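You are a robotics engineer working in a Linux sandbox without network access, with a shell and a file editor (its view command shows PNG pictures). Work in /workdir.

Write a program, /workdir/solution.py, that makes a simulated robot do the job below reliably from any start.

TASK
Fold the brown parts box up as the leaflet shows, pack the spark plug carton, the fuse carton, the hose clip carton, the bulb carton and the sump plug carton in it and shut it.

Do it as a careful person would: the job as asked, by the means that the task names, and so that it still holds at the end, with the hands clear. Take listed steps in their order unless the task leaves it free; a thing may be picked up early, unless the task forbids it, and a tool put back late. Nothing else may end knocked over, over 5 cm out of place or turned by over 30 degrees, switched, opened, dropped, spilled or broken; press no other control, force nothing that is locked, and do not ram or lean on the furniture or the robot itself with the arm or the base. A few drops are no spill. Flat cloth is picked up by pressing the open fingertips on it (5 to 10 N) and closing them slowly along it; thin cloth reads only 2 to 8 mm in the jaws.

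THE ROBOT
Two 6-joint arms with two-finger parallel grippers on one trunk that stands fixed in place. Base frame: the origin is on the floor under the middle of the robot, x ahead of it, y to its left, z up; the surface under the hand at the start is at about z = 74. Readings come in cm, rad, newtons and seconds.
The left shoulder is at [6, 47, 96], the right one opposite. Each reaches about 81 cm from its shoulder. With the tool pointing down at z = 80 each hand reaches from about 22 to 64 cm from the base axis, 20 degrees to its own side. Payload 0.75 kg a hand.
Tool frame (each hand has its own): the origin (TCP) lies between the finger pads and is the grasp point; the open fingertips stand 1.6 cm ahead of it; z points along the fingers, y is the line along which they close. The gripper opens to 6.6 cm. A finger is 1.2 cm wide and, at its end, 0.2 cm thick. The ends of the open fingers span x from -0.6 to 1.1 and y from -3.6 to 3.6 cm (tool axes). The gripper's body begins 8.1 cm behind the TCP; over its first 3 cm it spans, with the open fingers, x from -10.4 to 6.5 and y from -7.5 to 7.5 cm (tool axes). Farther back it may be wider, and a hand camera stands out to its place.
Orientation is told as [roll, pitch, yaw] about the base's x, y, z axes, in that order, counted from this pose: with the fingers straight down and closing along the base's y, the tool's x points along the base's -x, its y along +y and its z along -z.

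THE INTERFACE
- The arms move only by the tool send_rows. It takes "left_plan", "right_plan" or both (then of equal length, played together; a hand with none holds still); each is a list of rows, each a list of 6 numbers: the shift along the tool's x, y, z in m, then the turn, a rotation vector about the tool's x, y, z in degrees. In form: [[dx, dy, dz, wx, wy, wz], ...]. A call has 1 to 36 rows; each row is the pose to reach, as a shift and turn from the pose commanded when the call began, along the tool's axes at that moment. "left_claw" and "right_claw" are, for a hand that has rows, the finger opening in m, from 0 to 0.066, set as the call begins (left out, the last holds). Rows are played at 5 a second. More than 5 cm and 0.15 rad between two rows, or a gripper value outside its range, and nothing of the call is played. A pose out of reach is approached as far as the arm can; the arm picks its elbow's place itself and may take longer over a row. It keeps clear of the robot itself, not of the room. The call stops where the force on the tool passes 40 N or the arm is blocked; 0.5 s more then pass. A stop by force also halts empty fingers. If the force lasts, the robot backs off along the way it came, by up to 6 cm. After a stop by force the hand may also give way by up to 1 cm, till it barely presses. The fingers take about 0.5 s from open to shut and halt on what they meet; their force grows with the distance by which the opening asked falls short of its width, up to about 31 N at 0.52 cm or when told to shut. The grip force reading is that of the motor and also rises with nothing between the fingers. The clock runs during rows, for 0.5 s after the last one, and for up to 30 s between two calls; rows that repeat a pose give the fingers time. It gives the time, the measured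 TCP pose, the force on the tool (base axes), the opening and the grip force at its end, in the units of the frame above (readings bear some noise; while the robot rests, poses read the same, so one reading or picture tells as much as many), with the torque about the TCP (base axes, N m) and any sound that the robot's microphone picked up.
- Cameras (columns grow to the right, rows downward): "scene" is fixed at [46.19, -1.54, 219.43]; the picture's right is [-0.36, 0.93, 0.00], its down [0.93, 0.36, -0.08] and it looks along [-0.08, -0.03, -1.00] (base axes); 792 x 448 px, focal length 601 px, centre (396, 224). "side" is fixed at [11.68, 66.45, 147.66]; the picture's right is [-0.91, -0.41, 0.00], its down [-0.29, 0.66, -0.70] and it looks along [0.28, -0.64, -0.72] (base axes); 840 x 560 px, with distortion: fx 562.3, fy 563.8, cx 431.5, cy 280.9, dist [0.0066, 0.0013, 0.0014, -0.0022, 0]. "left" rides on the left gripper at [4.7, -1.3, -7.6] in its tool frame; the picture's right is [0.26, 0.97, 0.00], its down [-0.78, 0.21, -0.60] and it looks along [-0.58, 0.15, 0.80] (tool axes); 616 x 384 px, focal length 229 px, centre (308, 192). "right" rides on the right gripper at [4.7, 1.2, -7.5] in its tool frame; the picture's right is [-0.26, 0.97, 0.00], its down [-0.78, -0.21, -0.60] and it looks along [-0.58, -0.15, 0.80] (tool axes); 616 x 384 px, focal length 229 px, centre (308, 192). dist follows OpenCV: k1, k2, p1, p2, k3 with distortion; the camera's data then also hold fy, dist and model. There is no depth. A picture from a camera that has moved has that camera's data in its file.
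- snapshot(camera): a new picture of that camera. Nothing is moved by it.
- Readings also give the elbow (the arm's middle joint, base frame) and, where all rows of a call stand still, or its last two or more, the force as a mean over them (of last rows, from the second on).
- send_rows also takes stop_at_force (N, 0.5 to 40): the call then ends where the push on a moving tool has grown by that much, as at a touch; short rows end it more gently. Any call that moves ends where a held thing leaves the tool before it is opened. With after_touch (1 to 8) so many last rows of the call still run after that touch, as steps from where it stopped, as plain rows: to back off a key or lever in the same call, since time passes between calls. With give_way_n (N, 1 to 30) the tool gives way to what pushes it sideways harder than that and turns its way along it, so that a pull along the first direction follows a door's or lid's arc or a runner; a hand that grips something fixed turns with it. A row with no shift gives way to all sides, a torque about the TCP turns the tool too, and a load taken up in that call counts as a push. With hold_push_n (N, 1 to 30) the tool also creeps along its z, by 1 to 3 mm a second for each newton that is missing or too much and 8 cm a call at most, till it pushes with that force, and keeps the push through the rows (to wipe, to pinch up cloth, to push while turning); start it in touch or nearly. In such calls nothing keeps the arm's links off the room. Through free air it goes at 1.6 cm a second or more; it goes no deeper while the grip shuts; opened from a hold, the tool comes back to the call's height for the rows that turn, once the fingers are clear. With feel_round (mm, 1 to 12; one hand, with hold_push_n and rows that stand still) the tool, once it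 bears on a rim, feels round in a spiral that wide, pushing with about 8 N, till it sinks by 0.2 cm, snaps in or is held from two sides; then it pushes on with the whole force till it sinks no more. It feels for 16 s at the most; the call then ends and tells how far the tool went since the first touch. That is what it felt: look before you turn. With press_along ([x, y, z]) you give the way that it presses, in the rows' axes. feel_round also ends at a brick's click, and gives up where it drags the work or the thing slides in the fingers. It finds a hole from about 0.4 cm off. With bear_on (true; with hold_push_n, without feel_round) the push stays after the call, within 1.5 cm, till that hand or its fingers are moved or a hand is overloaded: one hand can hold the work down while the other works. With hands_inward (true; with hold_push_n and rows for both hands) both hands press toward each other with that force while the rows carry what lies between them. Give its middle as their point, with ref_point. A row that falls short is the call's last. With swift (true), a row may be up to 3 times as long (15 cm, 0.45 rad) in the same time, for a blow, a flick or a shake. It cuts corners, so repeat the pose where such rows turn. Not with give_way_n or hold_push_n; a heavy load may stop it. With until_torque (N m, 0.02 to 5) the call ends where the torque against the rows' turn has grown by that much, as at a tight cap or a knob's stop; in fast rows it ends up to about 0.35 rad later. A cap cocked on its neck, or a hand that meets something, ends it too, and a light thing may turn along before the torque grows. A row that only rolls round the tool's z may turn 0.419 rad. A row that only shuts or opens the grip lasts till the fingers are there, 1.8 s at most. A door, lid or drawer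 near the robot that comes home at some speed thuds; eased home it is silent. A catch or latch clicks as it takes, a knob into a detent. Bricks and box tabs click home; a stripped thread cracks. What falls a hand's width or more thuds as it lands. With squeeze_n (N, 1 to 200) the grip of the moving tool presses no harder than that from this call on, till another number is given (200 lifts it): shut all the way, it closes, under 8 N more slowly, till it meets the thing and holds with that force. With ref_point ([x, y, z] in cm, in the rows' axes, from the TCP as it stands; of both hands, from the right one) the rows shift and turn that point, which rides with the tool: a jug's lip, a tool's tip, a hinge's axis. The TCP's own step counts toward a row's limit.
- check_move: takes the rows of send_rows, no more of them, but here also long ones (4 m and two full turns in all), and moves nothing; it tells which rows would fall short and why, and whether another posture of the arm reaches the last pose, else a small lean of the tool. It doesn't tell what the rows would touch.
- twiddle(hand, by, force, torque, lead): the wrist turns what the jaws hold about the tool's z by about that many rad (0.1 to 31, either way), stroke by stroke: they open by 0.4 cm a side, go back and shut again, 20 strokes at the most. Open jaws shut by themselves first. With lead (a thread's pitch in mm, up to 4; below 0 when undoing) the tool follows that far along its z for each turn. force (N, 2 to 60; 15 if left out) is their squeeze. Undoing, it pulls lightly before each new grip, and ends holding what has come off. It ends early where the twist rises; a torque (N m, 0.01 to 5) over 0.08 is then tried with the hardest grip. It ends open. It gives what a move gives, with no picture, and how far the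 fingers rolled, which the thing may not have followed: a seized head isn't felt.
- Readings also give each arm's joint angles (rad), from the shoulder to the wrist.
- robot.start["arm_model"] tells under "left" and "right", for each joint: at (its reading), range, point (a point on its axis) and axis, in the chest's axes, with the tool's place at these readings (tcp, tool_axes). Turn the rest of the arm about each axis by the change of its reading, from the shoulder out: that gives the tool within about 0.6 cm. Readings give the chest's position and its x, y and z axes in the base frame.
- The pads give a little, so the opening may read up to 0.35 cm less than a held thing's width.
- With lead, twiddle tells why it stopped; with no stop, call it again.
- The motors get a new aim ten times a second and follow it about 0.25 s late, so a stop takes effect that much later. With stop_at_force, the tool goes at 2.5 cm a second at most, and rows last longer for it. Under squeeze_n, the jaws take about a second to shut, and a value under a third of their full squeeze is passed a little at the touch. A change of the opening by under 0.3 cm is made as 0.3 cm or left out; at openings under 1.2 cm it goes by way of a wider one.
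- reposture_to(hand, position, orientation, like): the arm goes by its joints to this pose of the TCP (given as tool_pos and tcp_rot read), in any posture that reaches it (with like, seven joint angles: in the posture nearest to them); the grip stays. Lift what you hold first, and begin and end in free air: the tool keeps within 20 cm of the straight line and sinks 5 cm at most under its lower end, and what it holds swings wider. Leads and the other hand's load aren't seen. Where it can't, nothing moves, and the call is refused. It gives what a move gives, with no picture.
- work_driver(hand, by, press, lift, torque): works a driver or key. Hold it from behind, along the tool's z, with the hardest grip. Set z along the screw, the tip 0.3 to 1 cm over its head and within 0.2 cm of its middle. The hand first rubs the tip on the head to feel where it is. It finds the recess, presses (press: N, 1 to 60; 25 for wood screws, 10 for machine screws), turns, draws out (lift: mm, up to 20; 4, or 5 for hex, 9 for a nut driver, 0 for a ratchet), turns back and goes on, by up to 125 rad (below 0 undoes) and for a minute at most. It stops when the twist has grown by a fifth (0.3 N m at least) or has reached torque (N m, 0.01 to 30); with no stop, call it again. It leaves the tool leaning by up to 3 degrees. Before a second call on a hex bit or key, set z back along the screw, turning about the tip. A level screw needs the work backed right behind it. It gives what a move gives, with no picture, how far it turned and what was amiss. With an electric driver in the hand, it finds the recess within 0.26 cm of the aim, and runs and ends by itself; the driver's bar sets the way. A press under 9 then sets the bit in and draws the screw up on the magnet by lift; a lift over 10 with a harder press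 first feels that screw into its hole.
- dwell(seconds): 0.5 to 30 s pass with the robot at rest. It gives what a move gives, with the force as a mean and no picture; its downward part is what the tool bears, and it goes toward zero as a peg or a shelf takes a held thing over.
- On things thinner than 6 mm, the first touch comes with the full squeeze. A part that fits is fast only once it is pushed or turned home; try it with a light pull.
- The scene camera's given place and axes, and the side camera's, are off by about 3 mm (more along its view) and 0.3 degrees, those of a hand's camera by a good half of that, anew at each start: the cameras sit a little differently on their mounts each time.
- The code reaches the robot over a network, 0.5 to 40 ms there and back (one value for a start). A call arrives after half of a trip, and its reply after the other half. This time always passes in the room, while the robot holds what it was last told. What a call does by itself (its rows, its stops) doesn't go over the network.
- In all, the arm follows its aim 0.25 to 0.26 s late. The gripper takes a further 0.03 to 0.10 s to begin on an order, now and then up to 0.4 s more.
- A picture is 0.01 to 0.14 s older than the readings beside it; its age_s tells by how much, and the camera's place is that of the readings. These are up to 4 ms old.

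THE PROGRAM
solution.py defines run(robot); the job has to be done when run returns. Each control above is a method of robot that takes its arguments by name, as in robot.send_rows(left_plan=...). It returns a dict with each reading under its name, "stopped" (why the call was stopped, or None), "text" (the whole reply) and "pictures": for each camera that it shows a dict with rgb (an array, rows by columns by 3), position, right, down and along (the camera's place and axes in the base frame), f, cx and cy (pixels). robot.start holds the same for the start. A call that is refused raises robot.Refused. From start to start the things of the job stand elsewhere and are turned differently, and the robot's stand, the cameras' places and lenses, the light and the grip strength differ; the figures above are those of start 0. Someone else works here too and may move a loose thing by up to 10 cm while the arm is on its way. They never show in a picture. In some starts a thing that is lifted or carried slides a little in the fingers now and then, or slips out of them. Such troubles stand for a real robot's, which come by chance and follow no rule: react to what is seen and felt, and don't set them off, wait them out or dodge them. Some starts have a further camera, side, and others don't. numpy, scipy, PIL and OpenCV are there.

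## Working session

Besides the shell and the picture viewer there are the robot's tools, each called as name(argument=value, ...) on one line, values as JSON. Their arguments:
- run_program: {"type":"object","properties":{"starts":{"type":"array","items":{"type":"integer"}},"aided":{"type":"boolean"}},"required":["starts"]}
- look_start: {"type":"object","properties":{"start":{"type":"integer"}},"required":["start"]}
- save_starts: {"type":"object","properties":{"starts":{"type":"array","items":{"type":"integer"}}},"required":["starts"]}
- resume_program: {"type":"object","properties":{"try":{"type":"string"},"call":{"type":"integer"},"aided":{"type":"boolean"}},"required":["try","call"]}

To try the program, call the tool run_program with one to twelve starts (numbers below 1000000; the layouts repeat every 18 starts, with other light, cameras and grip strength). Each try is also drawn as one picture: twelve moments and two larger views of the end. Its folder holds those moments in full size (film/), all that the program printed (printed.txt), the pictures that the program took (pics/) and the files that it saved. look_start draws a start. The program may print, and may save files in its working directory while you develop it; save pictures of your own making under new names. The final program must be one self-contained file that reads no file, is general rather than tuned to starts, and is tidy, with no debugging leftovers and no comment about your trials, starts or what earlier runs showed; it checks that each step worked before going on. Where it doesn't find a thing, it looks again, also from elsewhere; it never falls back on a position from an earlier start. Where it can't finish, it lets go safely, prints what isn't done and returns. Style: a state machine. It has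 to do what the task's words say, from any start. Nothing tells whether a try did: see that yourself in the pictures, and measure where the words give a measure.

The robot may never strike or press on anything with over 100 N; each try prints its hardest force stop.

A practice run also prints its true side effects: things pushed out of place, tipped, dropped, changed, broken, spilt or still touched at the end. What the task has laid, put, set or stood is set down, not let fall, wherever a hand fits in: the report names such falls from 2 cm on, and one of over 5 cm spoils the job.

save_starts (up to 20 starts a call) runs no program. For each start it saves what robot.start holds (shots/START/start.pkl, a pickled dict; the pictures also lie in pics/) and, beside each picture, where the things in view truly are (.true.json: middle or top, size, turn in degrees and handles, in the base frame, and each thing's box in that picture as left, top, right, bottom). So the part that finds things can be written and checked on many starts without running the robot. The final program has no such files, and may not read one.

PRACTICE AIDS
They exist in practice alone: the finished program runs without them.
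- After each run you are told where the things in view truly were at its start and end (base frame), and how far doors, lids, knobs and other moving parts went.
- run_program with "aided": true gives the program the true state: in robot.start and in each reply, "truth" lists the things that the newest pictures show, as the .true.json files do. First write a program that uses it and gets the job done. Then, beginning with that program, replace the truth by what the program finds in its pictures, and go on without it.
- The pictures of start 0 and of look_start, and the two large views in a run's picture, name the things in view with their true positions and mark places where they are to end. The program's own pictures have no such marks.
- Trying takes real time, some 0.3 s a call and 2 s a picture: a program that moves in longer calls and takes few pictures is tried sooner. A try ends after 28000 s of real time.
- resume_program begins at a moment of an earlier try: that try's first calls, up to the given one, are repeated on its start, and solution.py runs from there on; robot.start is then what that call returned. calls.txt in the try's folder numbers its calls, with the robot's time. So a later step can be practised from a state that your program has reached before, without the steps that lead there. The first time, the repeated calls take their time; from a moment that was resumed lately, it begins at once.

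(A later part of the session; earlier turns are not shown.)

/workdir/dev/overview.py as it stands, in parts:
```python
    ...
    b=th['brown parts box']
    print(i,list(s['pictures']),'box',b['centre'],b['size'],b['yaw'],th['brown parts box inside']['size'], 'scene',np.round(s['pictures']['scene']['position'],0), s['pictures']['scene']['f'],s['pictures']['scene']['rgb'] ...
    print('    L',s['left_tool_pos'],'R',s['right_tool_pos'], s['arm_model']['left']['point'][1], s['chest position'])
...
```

View /workdir/dev/ov0.png

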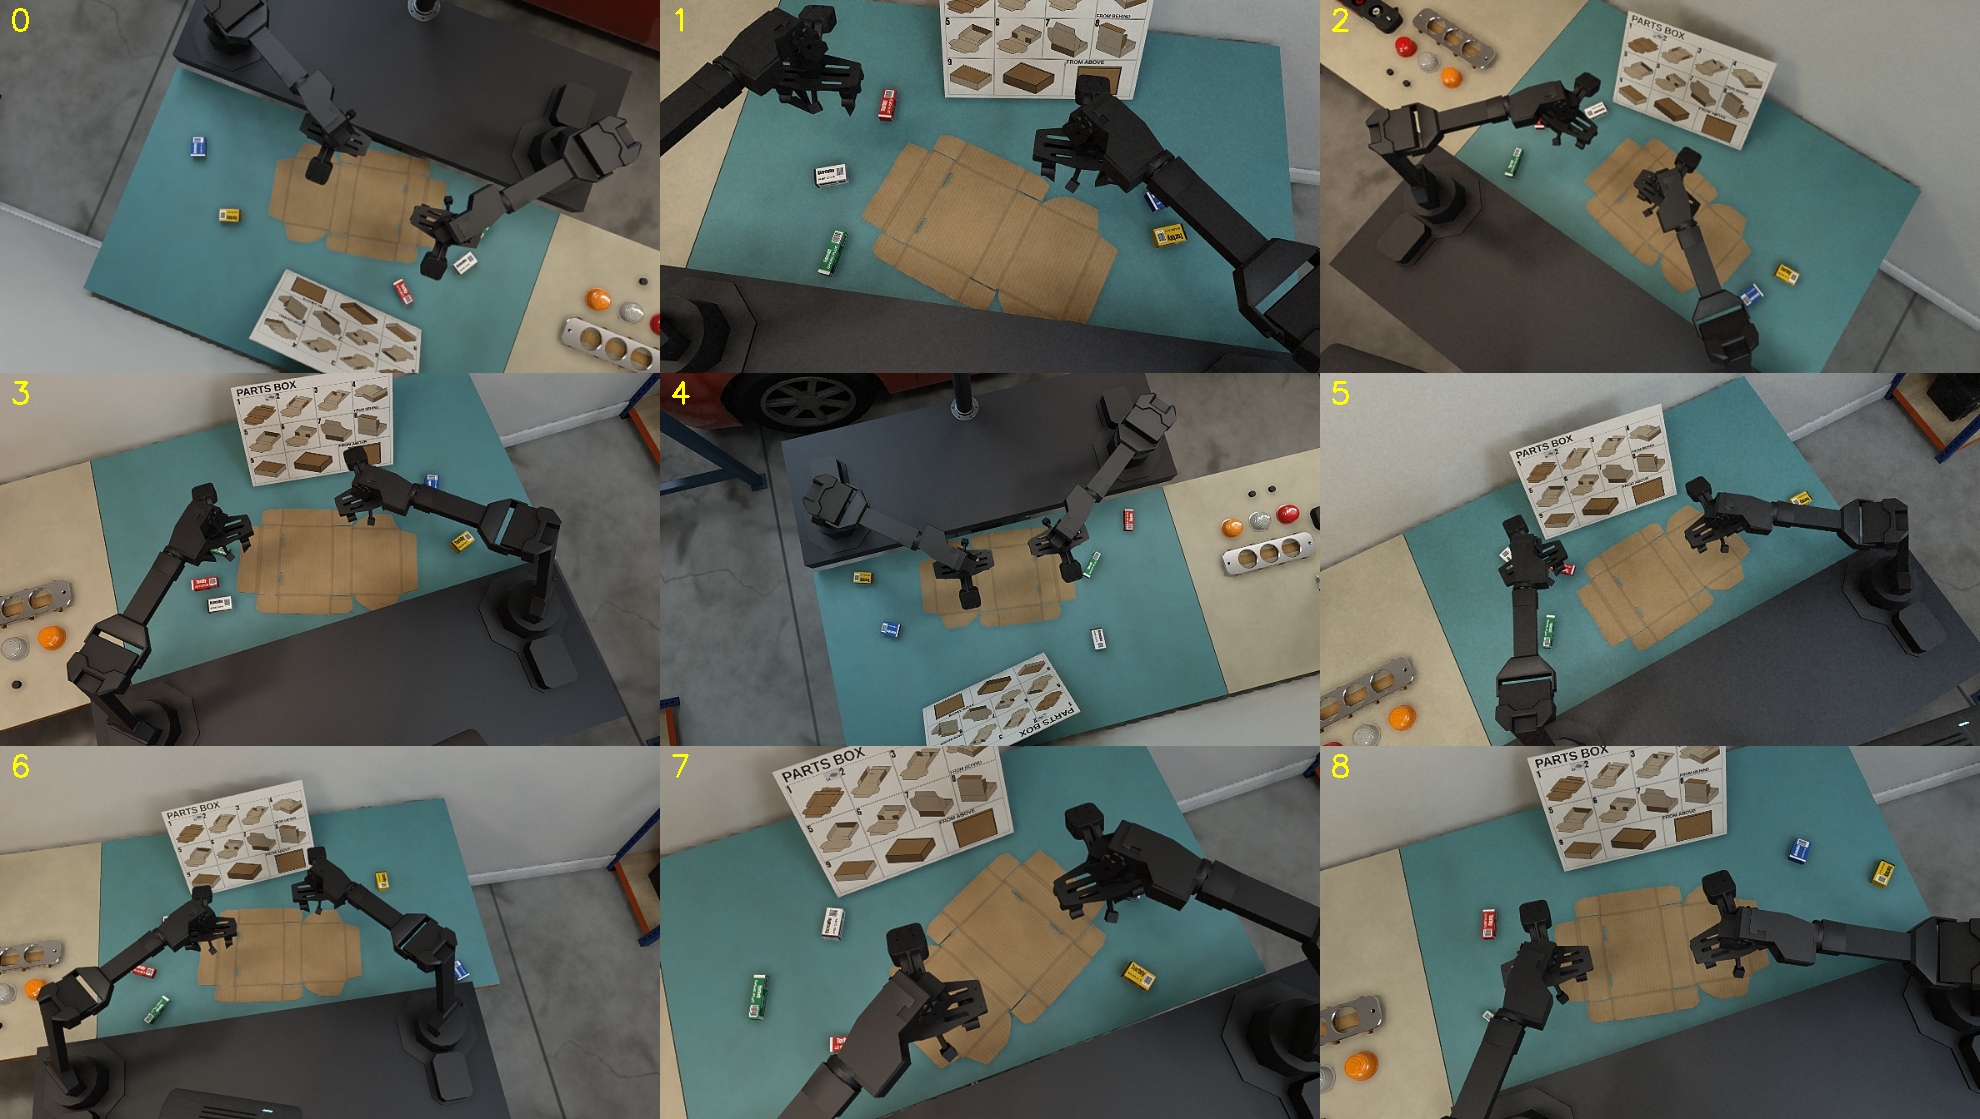

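View /workdir/dev/ov1.png

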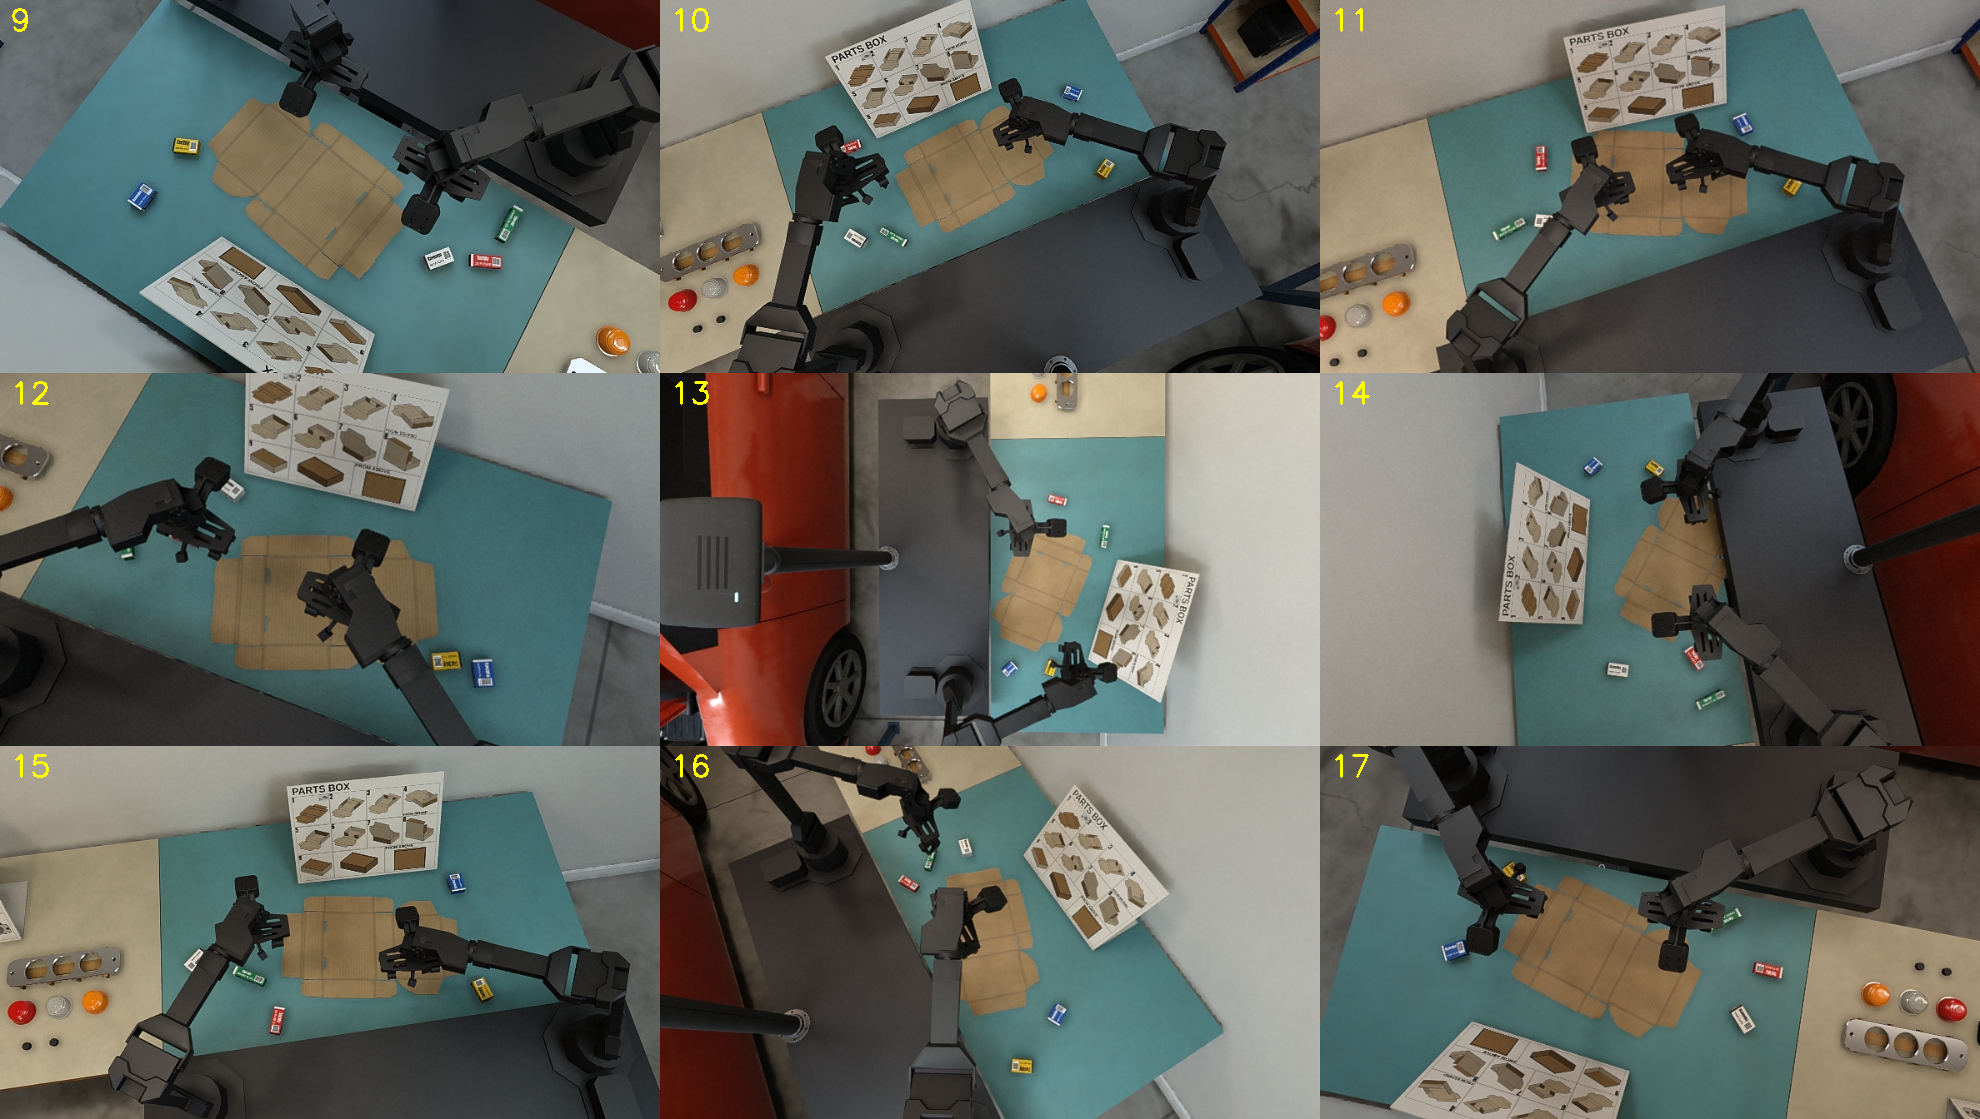

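```bash
cd /workdir; cat > dev/parts.py <<'E'
import pickle, json, numpy as np, cv2, glob
acc={}
for i in range(18):
    th={}
    for f in glob.glob(f'shots/{i}/pics/*.true.json'):
        for t in json.load(open(f))['things']: th[t['name']]=t
    b=th['brown parts box']; c=np.array(b['centre']); a=np.radians(b['yaw'])
    R=np.array([[np.cos(a),-np.sin(a),0],[np.sin(a),np.cos(a),0],[0,0,1]])
    for n,t in th.items():
        if 'pivot' in t:
            acc.setdefault(n,[]).append(np.r_[R.T@(np.array(t['centre'])-c),R.T@(np.array(t['pivot'])-c),R.T@np.array(t['axis']),R.T@(np.array(t['handles'][0])-c) if 'handles' in t else [0,0,0],t['shut_open']])
        elif 'carton' not in n and i==0: print(t)
np.set_printoptions(suppress=True,linewidth=200)
for n,v in acc.items():
    print(f'{n:35s}',len(v),np.round(np.mean(v,0),2))
E
python3 dev/parts.py
python3 - <<'E'
import cv2,pickle,numpy as np
s=pickle.load(open('/workdir/shots/12/start.pkl','rb'))
ims=[]
for i in range(18):
    s=pickle.load(open(f'/workdir/shots/{i}/start.pkl','rb'))
    im=cv2.resize(s['pictures']['side']['rgb'][:,:,::-1],(560,373)).copy()
    cv2.putText(im,str(i),(10,30),0,1,(0,255,255),2)
    ims.append(im); print(i,np.round(s['pictures']['side']['position']),s['pictures']['side']['f'],s['pictures']['side']['rgb'].shape)
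cv2.imwrite('/workdir/dev/side0.png',np.vstack([np.hstack(ims[r*3:r*3+3]) for r in range(3)]))
E
```

```text
{'name': 'brown parts box', 'centre': [35.1, 8.7, 74.1], 'size': [20.3, 14.8, 0.3], 'yaw': -168.0, 'tilt': 0, 'foot_top_z': [74.0, 74.3], 'box': [156, 0, 277, 124]}
{'name': 'brown parts box inside', 'top': [35.2, 8.5, 74.3], 'size': [17.6, 11.1], 'yaw': -168.0}
brown parts box wall top            15 [ -0.03 -13.07   0.    -0.02 -12.72   0.    -1.     0.     0.     0.     0.     0.    90.     0.  ]
brown parts box front wall          13 [ -0.01 -10.09   0.    -0.03  -7.42   0.    -1.     0.     0.     0.     0.     0.    90.     0.  ]
brown parts box inner wall          16 [ -0.04 -16.02   0.    -0.04 -13.4    0.    -1.     0.     0.    -0.03 -17.84   0.    90.     0.  ]
brown parts box left front ear      5 [-12.81 -10.01   0.   -12.88  -7.1    0.    -1.     0.     0.   -11.73 -12.28   0.    90.     0.  ]
brown parts box right back ear      11 [12.8  10.03  0.   12.86  7.07  0.    1.    0.    0.   12.35 12.27  0.   90.    0.  ]
brown parts box right lid wing      12 [11.69 19.95  0.    9.68 19.65  0.    0.   -1.    0.   13.38 21.21  0.   90.    0.  ]
brown parts box left side           5 [-12.84  -0.     0.   -10.19   0.01   0.    -0.     1.     0.     0.     0.     0.    90.     0.  ]
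brown parts box back wall           16 [-0.   10.07  0.   -0.01  7.41  0.    1.    0.    0.    0.    0.    0.   90.    0.  ]
brown parts box lid                 17 [ 0.01 19.62  0.    0.01 12.69  0.    1.   -0.    0.    0.    0.    0.   90.    0.  ]
brown parts box left lid wing       9 [-11.69  19.97   0.    -9.7   19.67   0.     0.     1.     0.   -13.39  21.22   0.    90.     0.  ]
brown parts box left back ear       9 [-12.81  10.03   0.   -12.89   7.09   0.     1.    -0.     0.   -11.73  12.3    0.    90.     0.  ]
brown parts box lid flap            10 [-0.01 28.72  0.    0.01 26.49  0.    1.   -0.    0.    0.02 30.2   0.   90.    0.  ]
brown parts box right side          12 [12.81  0.    0.   10.16 -0.    0.    0.   -1.    0.    0.    0.    0.   90.    0.  ]
brown parts box right front ear     12 [ 12.78 -10.04   0.    12.87  -7.09   0.    -1.     0.     0.    12.33 -12.3    0.    90.     0.  ]
0 [ 12.  66. 148.] 562.3 (560, 840, 3)
1 [-19.  62. 178.] 761.5 (560, 840, 3)
2 [ 17. -97. 178.] 761.5 (560, 840, 3)
3 [ -50. -121.  177.] 761.5 (560, 840, 3)
4 [  -4. -127.  204.] 761.5 (560, 840, 3)
5 [ 62. -70. 164.] 559.0 (560, 840, 3)
6 [-41.  44. 144.] 630.2 (560, 840, 3)
7 [  9.  75. 142.] 724.2 (560, 840, 3)
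8 [ -4. 108. 160.] 761.5 (560, 840, 3)
9 [ -2. 111. 154.] 761.5 (560, 840, 3)
10 [-21.  54. 142.] 761.5 (560, 840, 3)
11 [ -3. 101. 218.] 761.5 (560, 840, 3)
12 [ 68.  65. 161.] 517.4 (560, 840, 3)
13 [ 39.  82. 139.] 674.5 (560, 840, 3)
14 [  7. -82. 138.] 761.5 (560, 840, 3)
15 [  8. -57. 195.] 666.5 (560, 840, 3)
16 [ -10. -114.  203.] 761.5 (560, 840, 3)
17 [ -36. -100.  210.] 761.5 (560, 840, 3)
```

View /workdir/dev/side0.png

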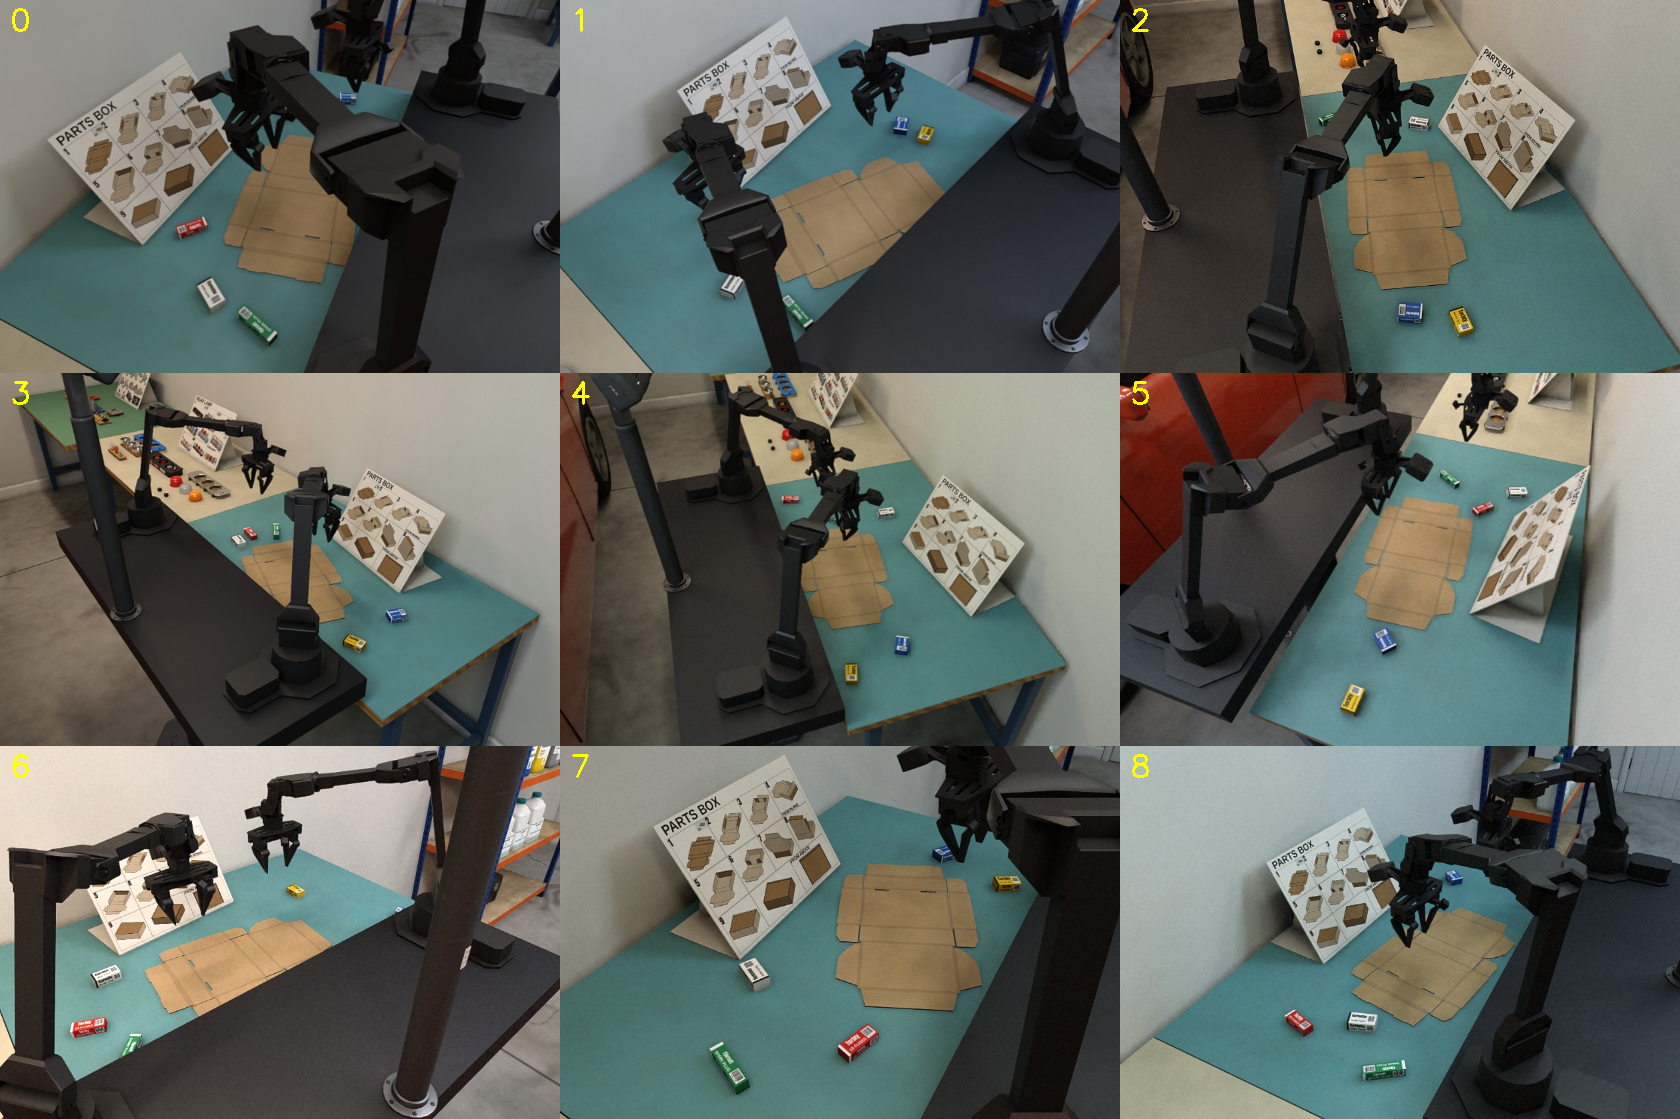

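```bash
cd /workdir; cat > dev/lib0.py <<'E'
import numpy as np, cv2, math, os, pickle, time
from scipy.spatial.transform import Rotation as Rot
np.set_printoptions(suppress=True,precision=2,linewidth=200)
R0=np.diag([-1.,1.,-1.])
def rpy2R(r): return Rot.from_euler('xyz',r).as_matrix()@R0
def rotv(v,deg): 
    v=np.array(v,float); return Rot.from_rotvec(v/np.linalg.norm(v)*np.radians(deg)).as_matrix()
class Bot:
    def __init__(s,robot):
        s.r=robot; s.last=robot.start
        s.cmd={h:s.read(h) for h in ('left','right')}
    def read(s,h): return np.array(s.last[h+'_tool_pos']),rpy2R(s.last[h+'_tcp_rot'])
    def go(s,goals,step=3.0,astep=0.12,claw=None,hold=0,**kw):
        n=1
        for h,(p,R) in goals.items():
            p0,Ra=s.cmd[h]
            n=max(n,math.ceil(np.linalg.norm(np.array(p)-p0)/step),math.ceil(Rot.from_matrix(Ra.T@R).magnitude()/astep))
        assert n+hold<=36
        a={}
        for h,(p,R) in goals.items():
            p0,Ra=s.cmd[h]; d=Ra.T@(np.array(p)-p0)/100; w=Rot.from_matrix(Ra.T@R).as_rotvec(degrees=True)
            a[h+'_plan']=[[float(x) for x in np.r_[d,w]*min(k,n)/n] for k in range(1,n+1+hold)]
            s.cmd[h]=(np.array(p,float),R)
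        for h,c in (claw or {}).items(): a[h+'_claw']=c/100
        s.last=s.r.send_rows(**a,**kw)
        for h in goals:
            p,R=s.read(h)
            print(h,'t',s.last['clock'],'cmd',s.cmd[h][0],'err',p-s.cmd[h][0],Rot.from_matrix(R@s.cmd[h][1].T).as_rotvec(degrees=True),'F',s.last[h+'_ft_force'],'gap',s.last[h+'_finger_gap'],s.last['stopped'])
        return s.last
E
cat dev/lib0.py > solution.py; cat >> solution.py <<'E'
def run(robot):
    print(os.getcwd(), [k for k in dir(robot) if not k.startswith('_')])
    b=Bot(robot)
    r=b.go({'left':([25,45,105],R0),'right':([25,-40,105],R0)})
    print(r['text']); print(r.keys(), r['pictures'].keys())
    r=robot.snapshot(camera='scene'); print(r['text']); print(r.keys())
    robot.snapshot(camera='side')
    b.go({'left':([45,8,100],rotv([0,1,0],-20)@R0)})
    robot.snapshot(camera='left')
    b.go({'left':([58,8,98],rotv([0,1,0],-20)@R0)})
    robot.snapshot(camera='left')
    b.go({'left':([58,0,98],rotv([0,1,0],-20)@R0)})
    robot.snapshot(camera='left')
    b.go({'left':([42,18,86],rotv([0,1,0],25)@R0)})
    robot.snapshot(camera='left')
    b.go({'left':([42,0,86],rotv([0,1,0],25)@R0)})
    robot.snapshot(camera='left')
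    b.go({'left':([25,45,105],R0)})
    b.go({'right':([42,-14,86],rotv([0,1,0],25)@R0)})
    robot.snapshot(camera='right')
    b.go({'right':([42,-14,100],R0)},claw={'right':0})
    robot.snapshot(camera='right')
E
```

```text
(no output)
```

run_program(starts=[9], aided=true)

```text
start 9: the program ran to its end; ended at 22 s after 18 calls; force stops 0; side effects: none; picture: runs/002_start9/film.png
truly, at the start (base frame, cm): brown parts box middle [43.3, 3.7, 74.1], turned 171.0 degrees; spark plug carton middle [26.3, 44.3, 75.1], turned 0.0 degrees; brown parts box inside top [43.3, 3.6, 74.3], turned 171.0 degrees; fuse carton middle [36.9, 43.5, 75.0], turned 117.0 degrees; hose clip carton middle [42.2, 33.8, 75.2], turned 141.0 degrees; bulb carton middle [50.1, -31.8, 75.1], turned 116.0 degrees; sump plug carton middle [65.7, -33.5, 75.1], turned 178.0 degrees; brown parts box right back ear middle [29.2, -4.3, 74.1], turned to 0.0 degrees (shut 90.0, open 0.0); brown parts box right front ear middle [32.1, 15.5, 74.1], turned to -0.0 degrees (shut 90.0, open 0.0); brown parts box right lid wing middle [28.8, -14.3, 74.1], turned to 0.0 degrees (shut 90.0, open 0.0); brown parts box right side middle [30.6, 5.6, 74.1], turned to 0.0 degrees (shut 90.0, open 0.0); brown parts box inner wall middle [45.7, 19.6, 74.1], turned to -0.0 degrees (shut 90.0, open 0.0); brown parts box wall top middle [45.3, 16.6, 74.1], turned to -0.0 degrees (shut 90.0, open 0.0); brown parts box back wall middle [41.8, -6.2, 74.1], turned to -0.0 degrees (shut 90.0, open 0.0); brown parts box front wall middle [44.8, 13.7, 74.1], turned to -0.0 degrees (shut 90.0, open 0.0); brown parts box lid middle [40.4, -15.7, 74.1], turned to -0.0 degrees (shut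 90.0, open 0.0)
truly, at the end (base frame, cm): brown parts box middle [43.3, 3.7, 74.1], turned 171.0 degrees; spark plug carton middle [26.3, 44.3, 75.1], turned 0.0 degrees; brown parts box inside top [43.3, 3.6, 74.3], turned 171.0 degrees; fuse carton middle [36.9, 43.5, 75.0], turned 117.0 degrees; hose clip carton middle [42.2, 33.8, 75.2], turned 141.0 degrees; bulb carton middle [50.1, -31.8, 75.1], turned 116.0 degrees; sump plug carton middle [65.7, -33.5, 75.1], turned 178.0 degrees; brown parts box lid middle [40.4, -15.7, 74.1], turned to -0.0 degrees (shut 90.0, open 0.0); brown parts box back wall middle [41.8, -6.2, 74.1], turned to -0.0 degrees (shut 90.0, open 0.0); brown parts box left lid wing middle [51.9, -17.7, 74.1], turned to 0.0 degrees (shut 90.0, open 0.0); brown parts box lid flap middle [39.1, -24.7, 74.1], turned to 0.0 degrees (shut 90.0, open 0.0); brown parts box right lid wing middle [28.8, -14.3, 74.1], turned to 0.0 degrees (shut 90.0, open 0.0); brown parts box left back ear middle [54.5, -8.1, 74.1], turned to 0.0 degrees (shut 90.0, open 0.0); brown parts box right back ear middle [29.2, -4.3, 74.1], turned to 0.0 degrees (shut 90.0, open 0.0); brown parts box left side middle [56.0, 1.8, 74.1], turned to 0.0 degrees (shut 90.0, open 0.0); brown parts box right side middle [30.6, 5.6, 74.1], turned to 0.0 degrees (shut 90.0, open 0.0)
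truly, parts that move: brown parts box right back ear turns from 90 (shut) to 0 (open) degrees: 0 at the start, 0 to 0 on the way, 0 at the end; brown parts box right front ear turns from 90 (shut) to 0 (open) degrees: -0 at the start, -0 to -0 on the way, -0 at the end; brown parts box right lid wing turns from 90 (shut) to 0 (open) degrees: 0 at the start, 0 to 0 on the way, 0 at the end; brown parts box right side turns from 90 (shut) to 0 (open) degrees: 0 at the start, 0 to 0 on the way, 0 at the end; brown parts box inner wall turns from 90 (shut) to 0 (open) degrees: -0 at the start, -0 to -0 on the way, -0 at the end; brown parts box wall top turns from 90 (shut) to 0 (open) degrees: -0 at the start, -0 to -0 on the way, -0 at the end; brown parts box back wall turns from 90 (shut) to 0 (open) degrees: -0 at the start, -0 to -0 on the way, -0 at the end; brown parts box front wall turns from 90 (shut) to 0 (open) degrees: -0 at the start, -0 to -0 on the way, -0 at the end
/workdir/runs/002_start9 ['Refused', 'start']
left t 3.2 cmd [ 25.  45. 105.] err [ 0.14 -0.19  0.01] [-0.29 -0.4  -0.  ] F [1.1, -0.1, 0.6] gap 6.59 None
right t 3.2 cmd [ 25. -40. 105.] err [ 0.17  0.1  -0.03] [ 0.8  -0.   -0.17] F [1.7, 0.5, 0.4] gap 6.59 None
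clock: 3.2
left_tool_pos: [25.14, 44.81, 105.01]
left_tcp_rot: [-0.005, -0.007, 0.0]
left_ft_force: [1.1, -0.1, 0.6]
left_moment: [0.01, -0.03, 0.03]
left_finger_gap: 6.59
left_grip_force: 0.0
left_joint angles: [0.108, -0.56, 0.0, 2.117, 0.005, 1.578, 0.108]
left_elbow: [-4.8, 48.2, 124.6]
right_tool_pos: [25.17, -39.9, 104.97]
right_tcp_rot: [0.014, 0.0, -0.003]
right_ft_force: [1.7, 0.5, 0.4]
right_moment: [0.01, -0.05, -0.06]
right_finger_gap: 6.59
right_grip_force: 0.1
right_joint angles: [0.342, -0.517, 0.0, 2.091, 0.014, 1.564, 0.346]
right_elbow: [-3.1, -50.2, 124.99]
left joints allow a turn about the tool's z of: [3.142, -2.967]
right joints allow a turn about the tool's z of: [2.618, -3.316]
chest position: [-0.01, 0.02, 96.0]
chest axes: [[1.0, 0.0, 0.0], [0.0, 1.0, 0.0], [0.0, 0.0, 1.0]]
dict_keys(['stopped', 'text', 'clock', 'left_tool_pos', 'left_tcp_rot', 'left_ft_force', 'left_moment', 'left_finger_gap', 'left_grip_force', 'left_joint angles', 'left_elbow', 'right_tool_pos', 'right_tcp_rot', 'right_ft_force', 'right_moment', 'right_finger_gap', 'right_grip_force', 'right_joint angles', 'right_elbow', "left joints allow a turn about the tool's z of", "right joints allow a turn about the tool's z of", 'chest position', 'chest axes', 'truth', 'pictures']) dict_keys([])
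taken
dict_keys(['stopped', 'text', 'taken', 'truth', 'pictures'])
left t 6.8 cmd [ 45.   8. 100.] err [-0.02  0.33 -0.15] [0.49 0.52 0.06] F [-2.0, 2.9, -1.0] gap 6.59 None
left t 8.2 cmd [58.  8. 98.] err [-4.37 -0.07  0.53] [0.38 0.29 0.14] F [-2.0, 1.7, -0.3] gap 6.59 None
left t 8.9 cmd [58.  0. 98.] err [-4.34  7.88  0.58] [0.16 0.23 0.29] F [-1.1, 0.4, -0.4] gap 6.59 None
left t 11.3 cmd [42. 18. 86.] err [-4.12  7.57  0.04] [-0.1   0.21 -0.07] F [3.0, -2.0, -0.7] gap 6.59 None
left t 13.1 cmd [42.  0. 86.] err [-4.37  8.11  0.51] [ 0.05 -0.31 -0.08] F [-3.4, 3.3, 0.8] gap 6.59 None
left t 17.2 cmd [ 25.  45. 105.] err [-4.67  7.74 -0.3 ] [-1.32  0.29  0.12] F [-0.2, 0.0, -1.4] gap 6.59 None
right t 20.4 cmd [ 42. -14.  86.] err [-0.02 -0.16  0.19] [0.16 0.21 0.21] F [-3.0, -2.0, -0.2] gap 6.59 None
right t 21.9 cmd [ 42. -14. 100.] err [ 0.21  0.02 -0.74] [ 0.23  1.09 -0.23] F [3.5, 3.3, 1.2] gap 0.0 None
```

```bash
cd /workdir; ls runs/002_start9 runs/002_start9/*/; cat runs/002_start9/calls.txt; cat runs/002_start9/pics/*left.json | head -5
```

```text
runs/002_start9:
calls.txt
film
film.png
pics
printed.txt
solution.py

runs/002_start9/film/:
00_0s.png
01_0s.png
02_3s.png
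03_3s.png
04_3s.png
05_9s.png
06_9s.png
07_17s.png
08_17s.png
09_17s.png
10_22s.png
11_22s.png

runs/002_start9/pics/:
000_left.json
000_left.png
000_right.json
000_right.png
000_scene.json
000_scene.png
000_side.json
000_side.png
002_scene.json
002_scene.png
003_side.json
003_side.png
005_left.json
005_left.png
007_left.json
007_left.png
010_left.json
010_left.png
012_left.json
012_left.png
014_left.json
014_left.png
018_right.json
018_right.png
020_right.json
020_right.png
1 3.2 s send_rows
2 3.2 s snapshot
3 3.2 s snapshot
4 6.8 s send_rows
5 6.8 s snapshot
6 8.2 s send_rows
7 8.2 s snapshot
8 8.9 s send_rows
9 8.9 s snapshot
10 11.3 s send_rows
11 11.3 s snapshot
12 13.1 s send_rows
13 13.1 s snapshot
14 17.2 s send_rows
15 20.4 s send_rows
16 20.4 s snapshot
17 21.9 s send_rows
18 21.9 s snapshot
{"position": [31.47, 19.98, 112.38], "right": [-0.2556, 0.9666, 0.0156], "down": [0.7851, 0.1981, 0.5868], "along": [0.5642, 0.1623, -0.8095], "f": 228.9, "cx": 308.0, "cy": 192.0, "age_s": 0.039}{"position": [38.04, 7.09, 105.37], "right": [-0.2429, 0.9668, -0.0797], "down": [0.5296, 0.201, 0.8241], "along": [0.8127, 0.1579, -0.5609], "f": 228.9, "cx": 308.0, "cy": 192.0, "age_s": 0.023}{"position": [46.66, 6.7, 104.04], "right": [-0.2442, 0.9663, -0.0822], "down": [0.5279, 0.2035, 0.8245], "along": [0.8134, 0.158, -0.5598], "f": 228.9, "cx": 308.0, "cy": 192.0, "age_s": 0.027}{"position": [46.69, 6.66, 104.07], "right": [-0.2467, 0.9653, -0.0857], "down": [0.5261, 0.2076, 0.8247], "along": [0.8139, 0.1584, -0.5591], "f": 228.9, "cx": 308.0, "cy": 192.0, "age_s": 0.045}{"position": [36.8, 24.43, 94.89], "right": [-0.2311, 0.9673, 0.1047], "down": [0.956, 0.2059, 0.2092], "along": [0.1808, 0.1484, -0.9722], "f": 228.9, "cx": 308.0, "cy": 192.0, "age_s": 0.018}{"position": [36.51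, 6.93, 95.36], "right": [-0.2317, 0.967, 0.1062], "down": [0.9542, 0.2047, 0.2183], "along": [0.1894, 0.1519, -0.9701], "f": 228.9, "cx": 308.0, "cy": 192.0, "age_s": 0.039}
```

View /workdir/runs/002_start9/film.png

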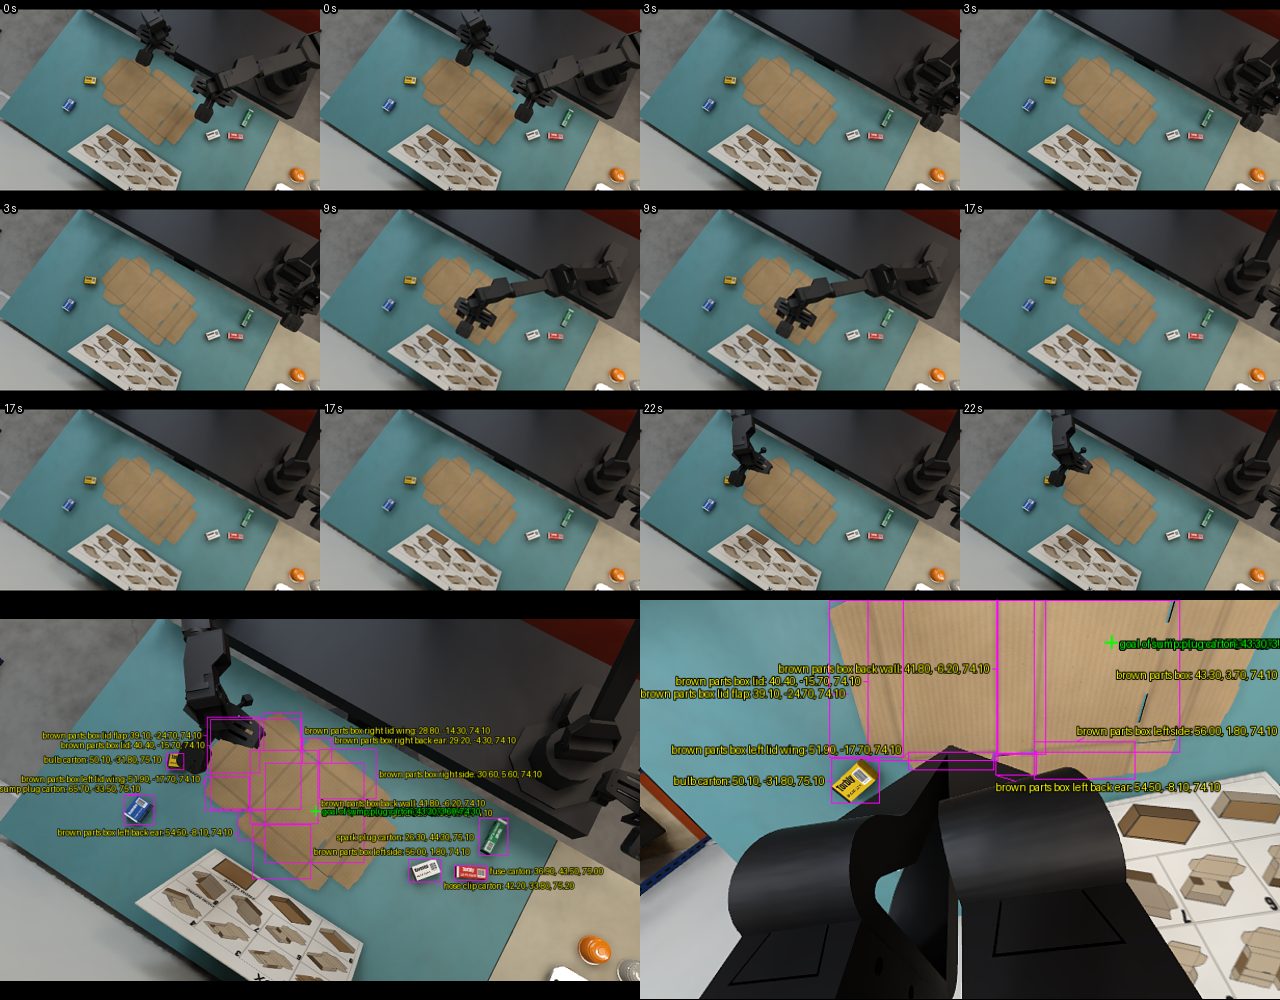

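```bash
cd /workdir; python3 - <<'E'
import cv2,numpy as np
d='runs/002_start9/pics/'
a=[cv2.imread(d+n+'.png') for n in ['005_left','007_left','012_left','014_left']]
a=[cv2.resize(x[::-1,::-1],None,fx=1.5,fy=1.5,interpolation=cv2.INTER_CUBIC) for x in a]
cv2.imwrite('dev/v.png',np.vstack([np.hstack(a[:2]),np.hstack(a[2:])]))
E
```

```text
(no output)
```

View /workdir/dev/v.png

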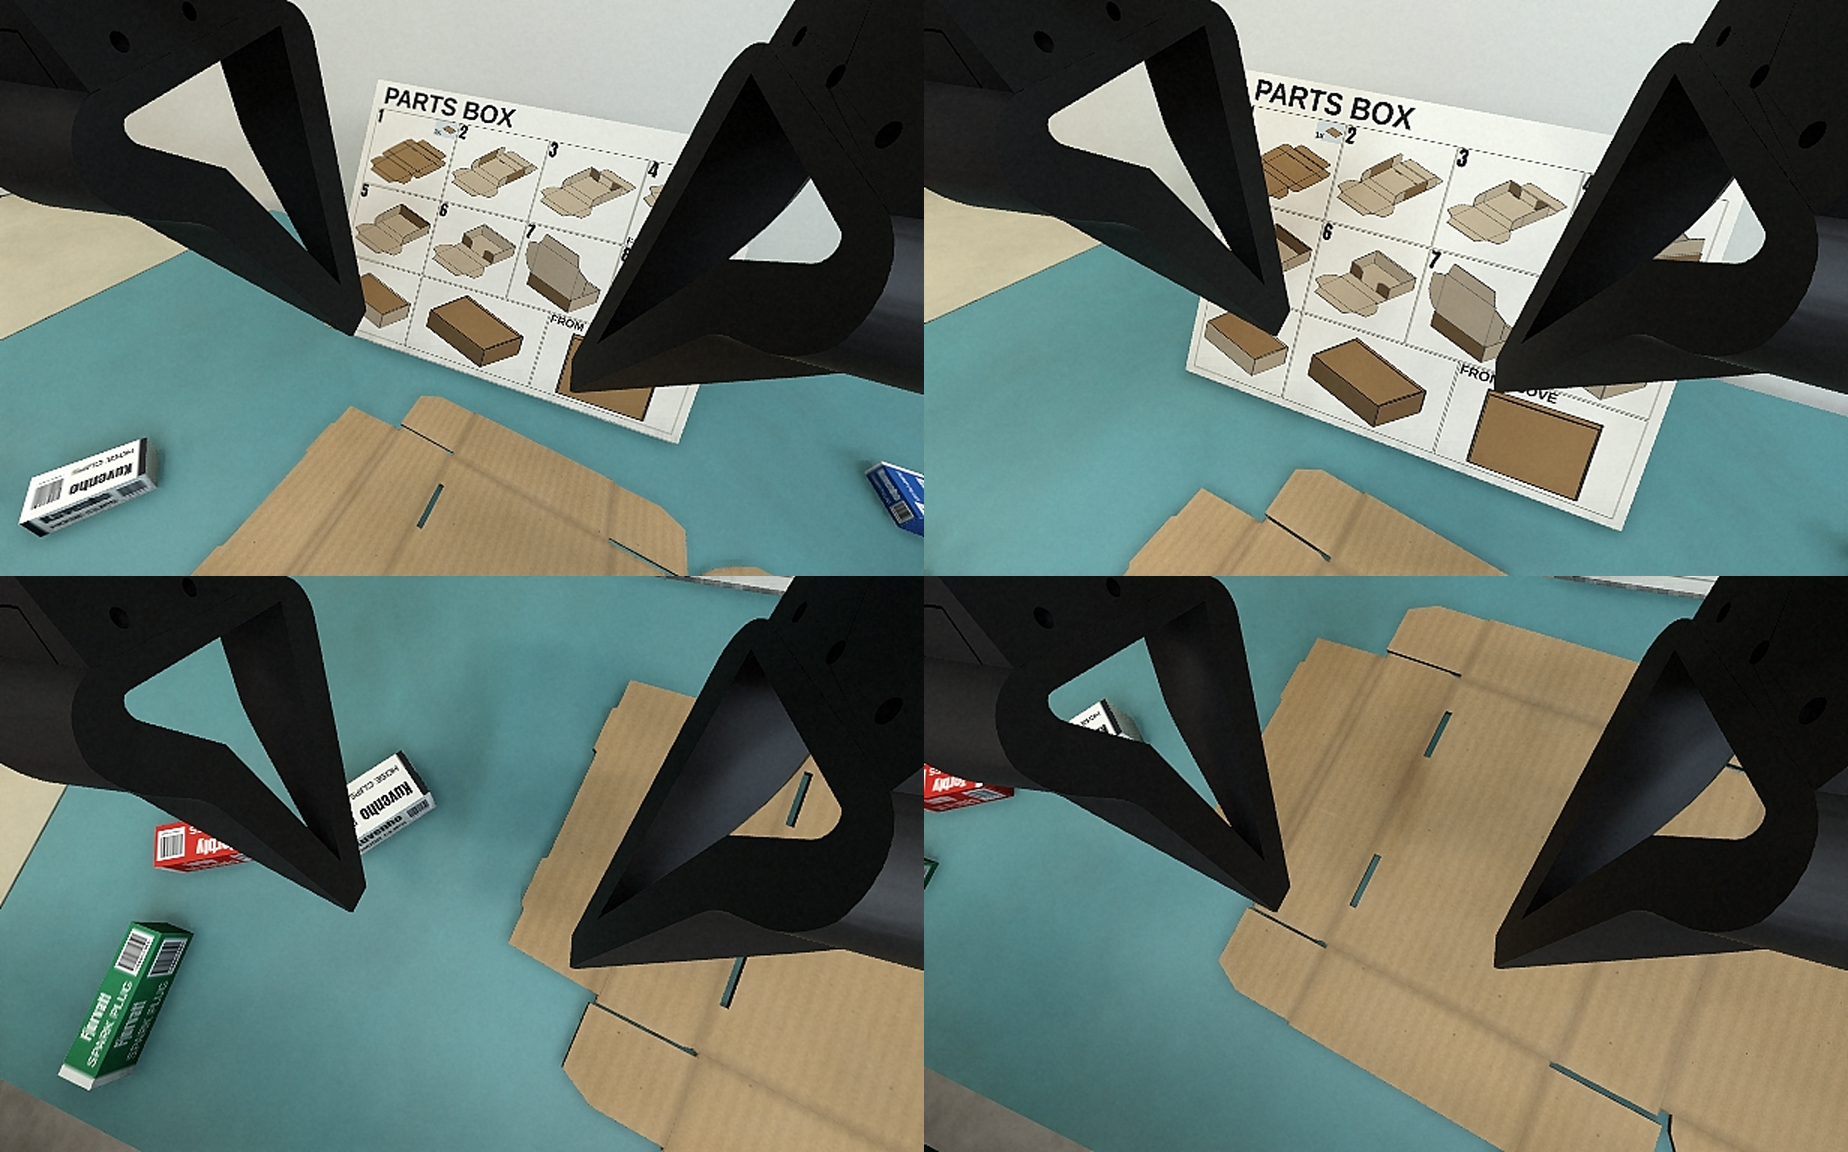

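```bash
cd /workdir; python3 - <<'E'
import cv2,numpy as np
a=cv2.imread('shots/7/pics/000_side.png')
import pickle
a=pickle.load(open('shots/7/start.pkl','rb'))['pictures']['side']['rgb'][:,:,::-1]
src=np.float32([[140,117],[338,15],[420,175],[275,320]])
H=cv2.getPerspectiveTransform(src,np.float32([[0,0],[1000,0],[1000,800],[0,800]]))
b=cv2.warpPerspective(a,H,(1000,800),flags=cv2.INTER_CUBIC)
a=pickle.load(open('shots/12/start.pkl','rb'))['pictures']['scene']['rgb'][:,:,::-1]
c=cv2.resize(a[0:180,290:545],None,fx=4,fy=4,interpolation=cv2.INTER_CUBIC)
o=np.zeros((800,2020,3),np.uint8); o[:,:1000]=b; o[:720,1000:]=c
cv2.imwrite('dev/v.png',o)
E
```

```text
(no output)
```

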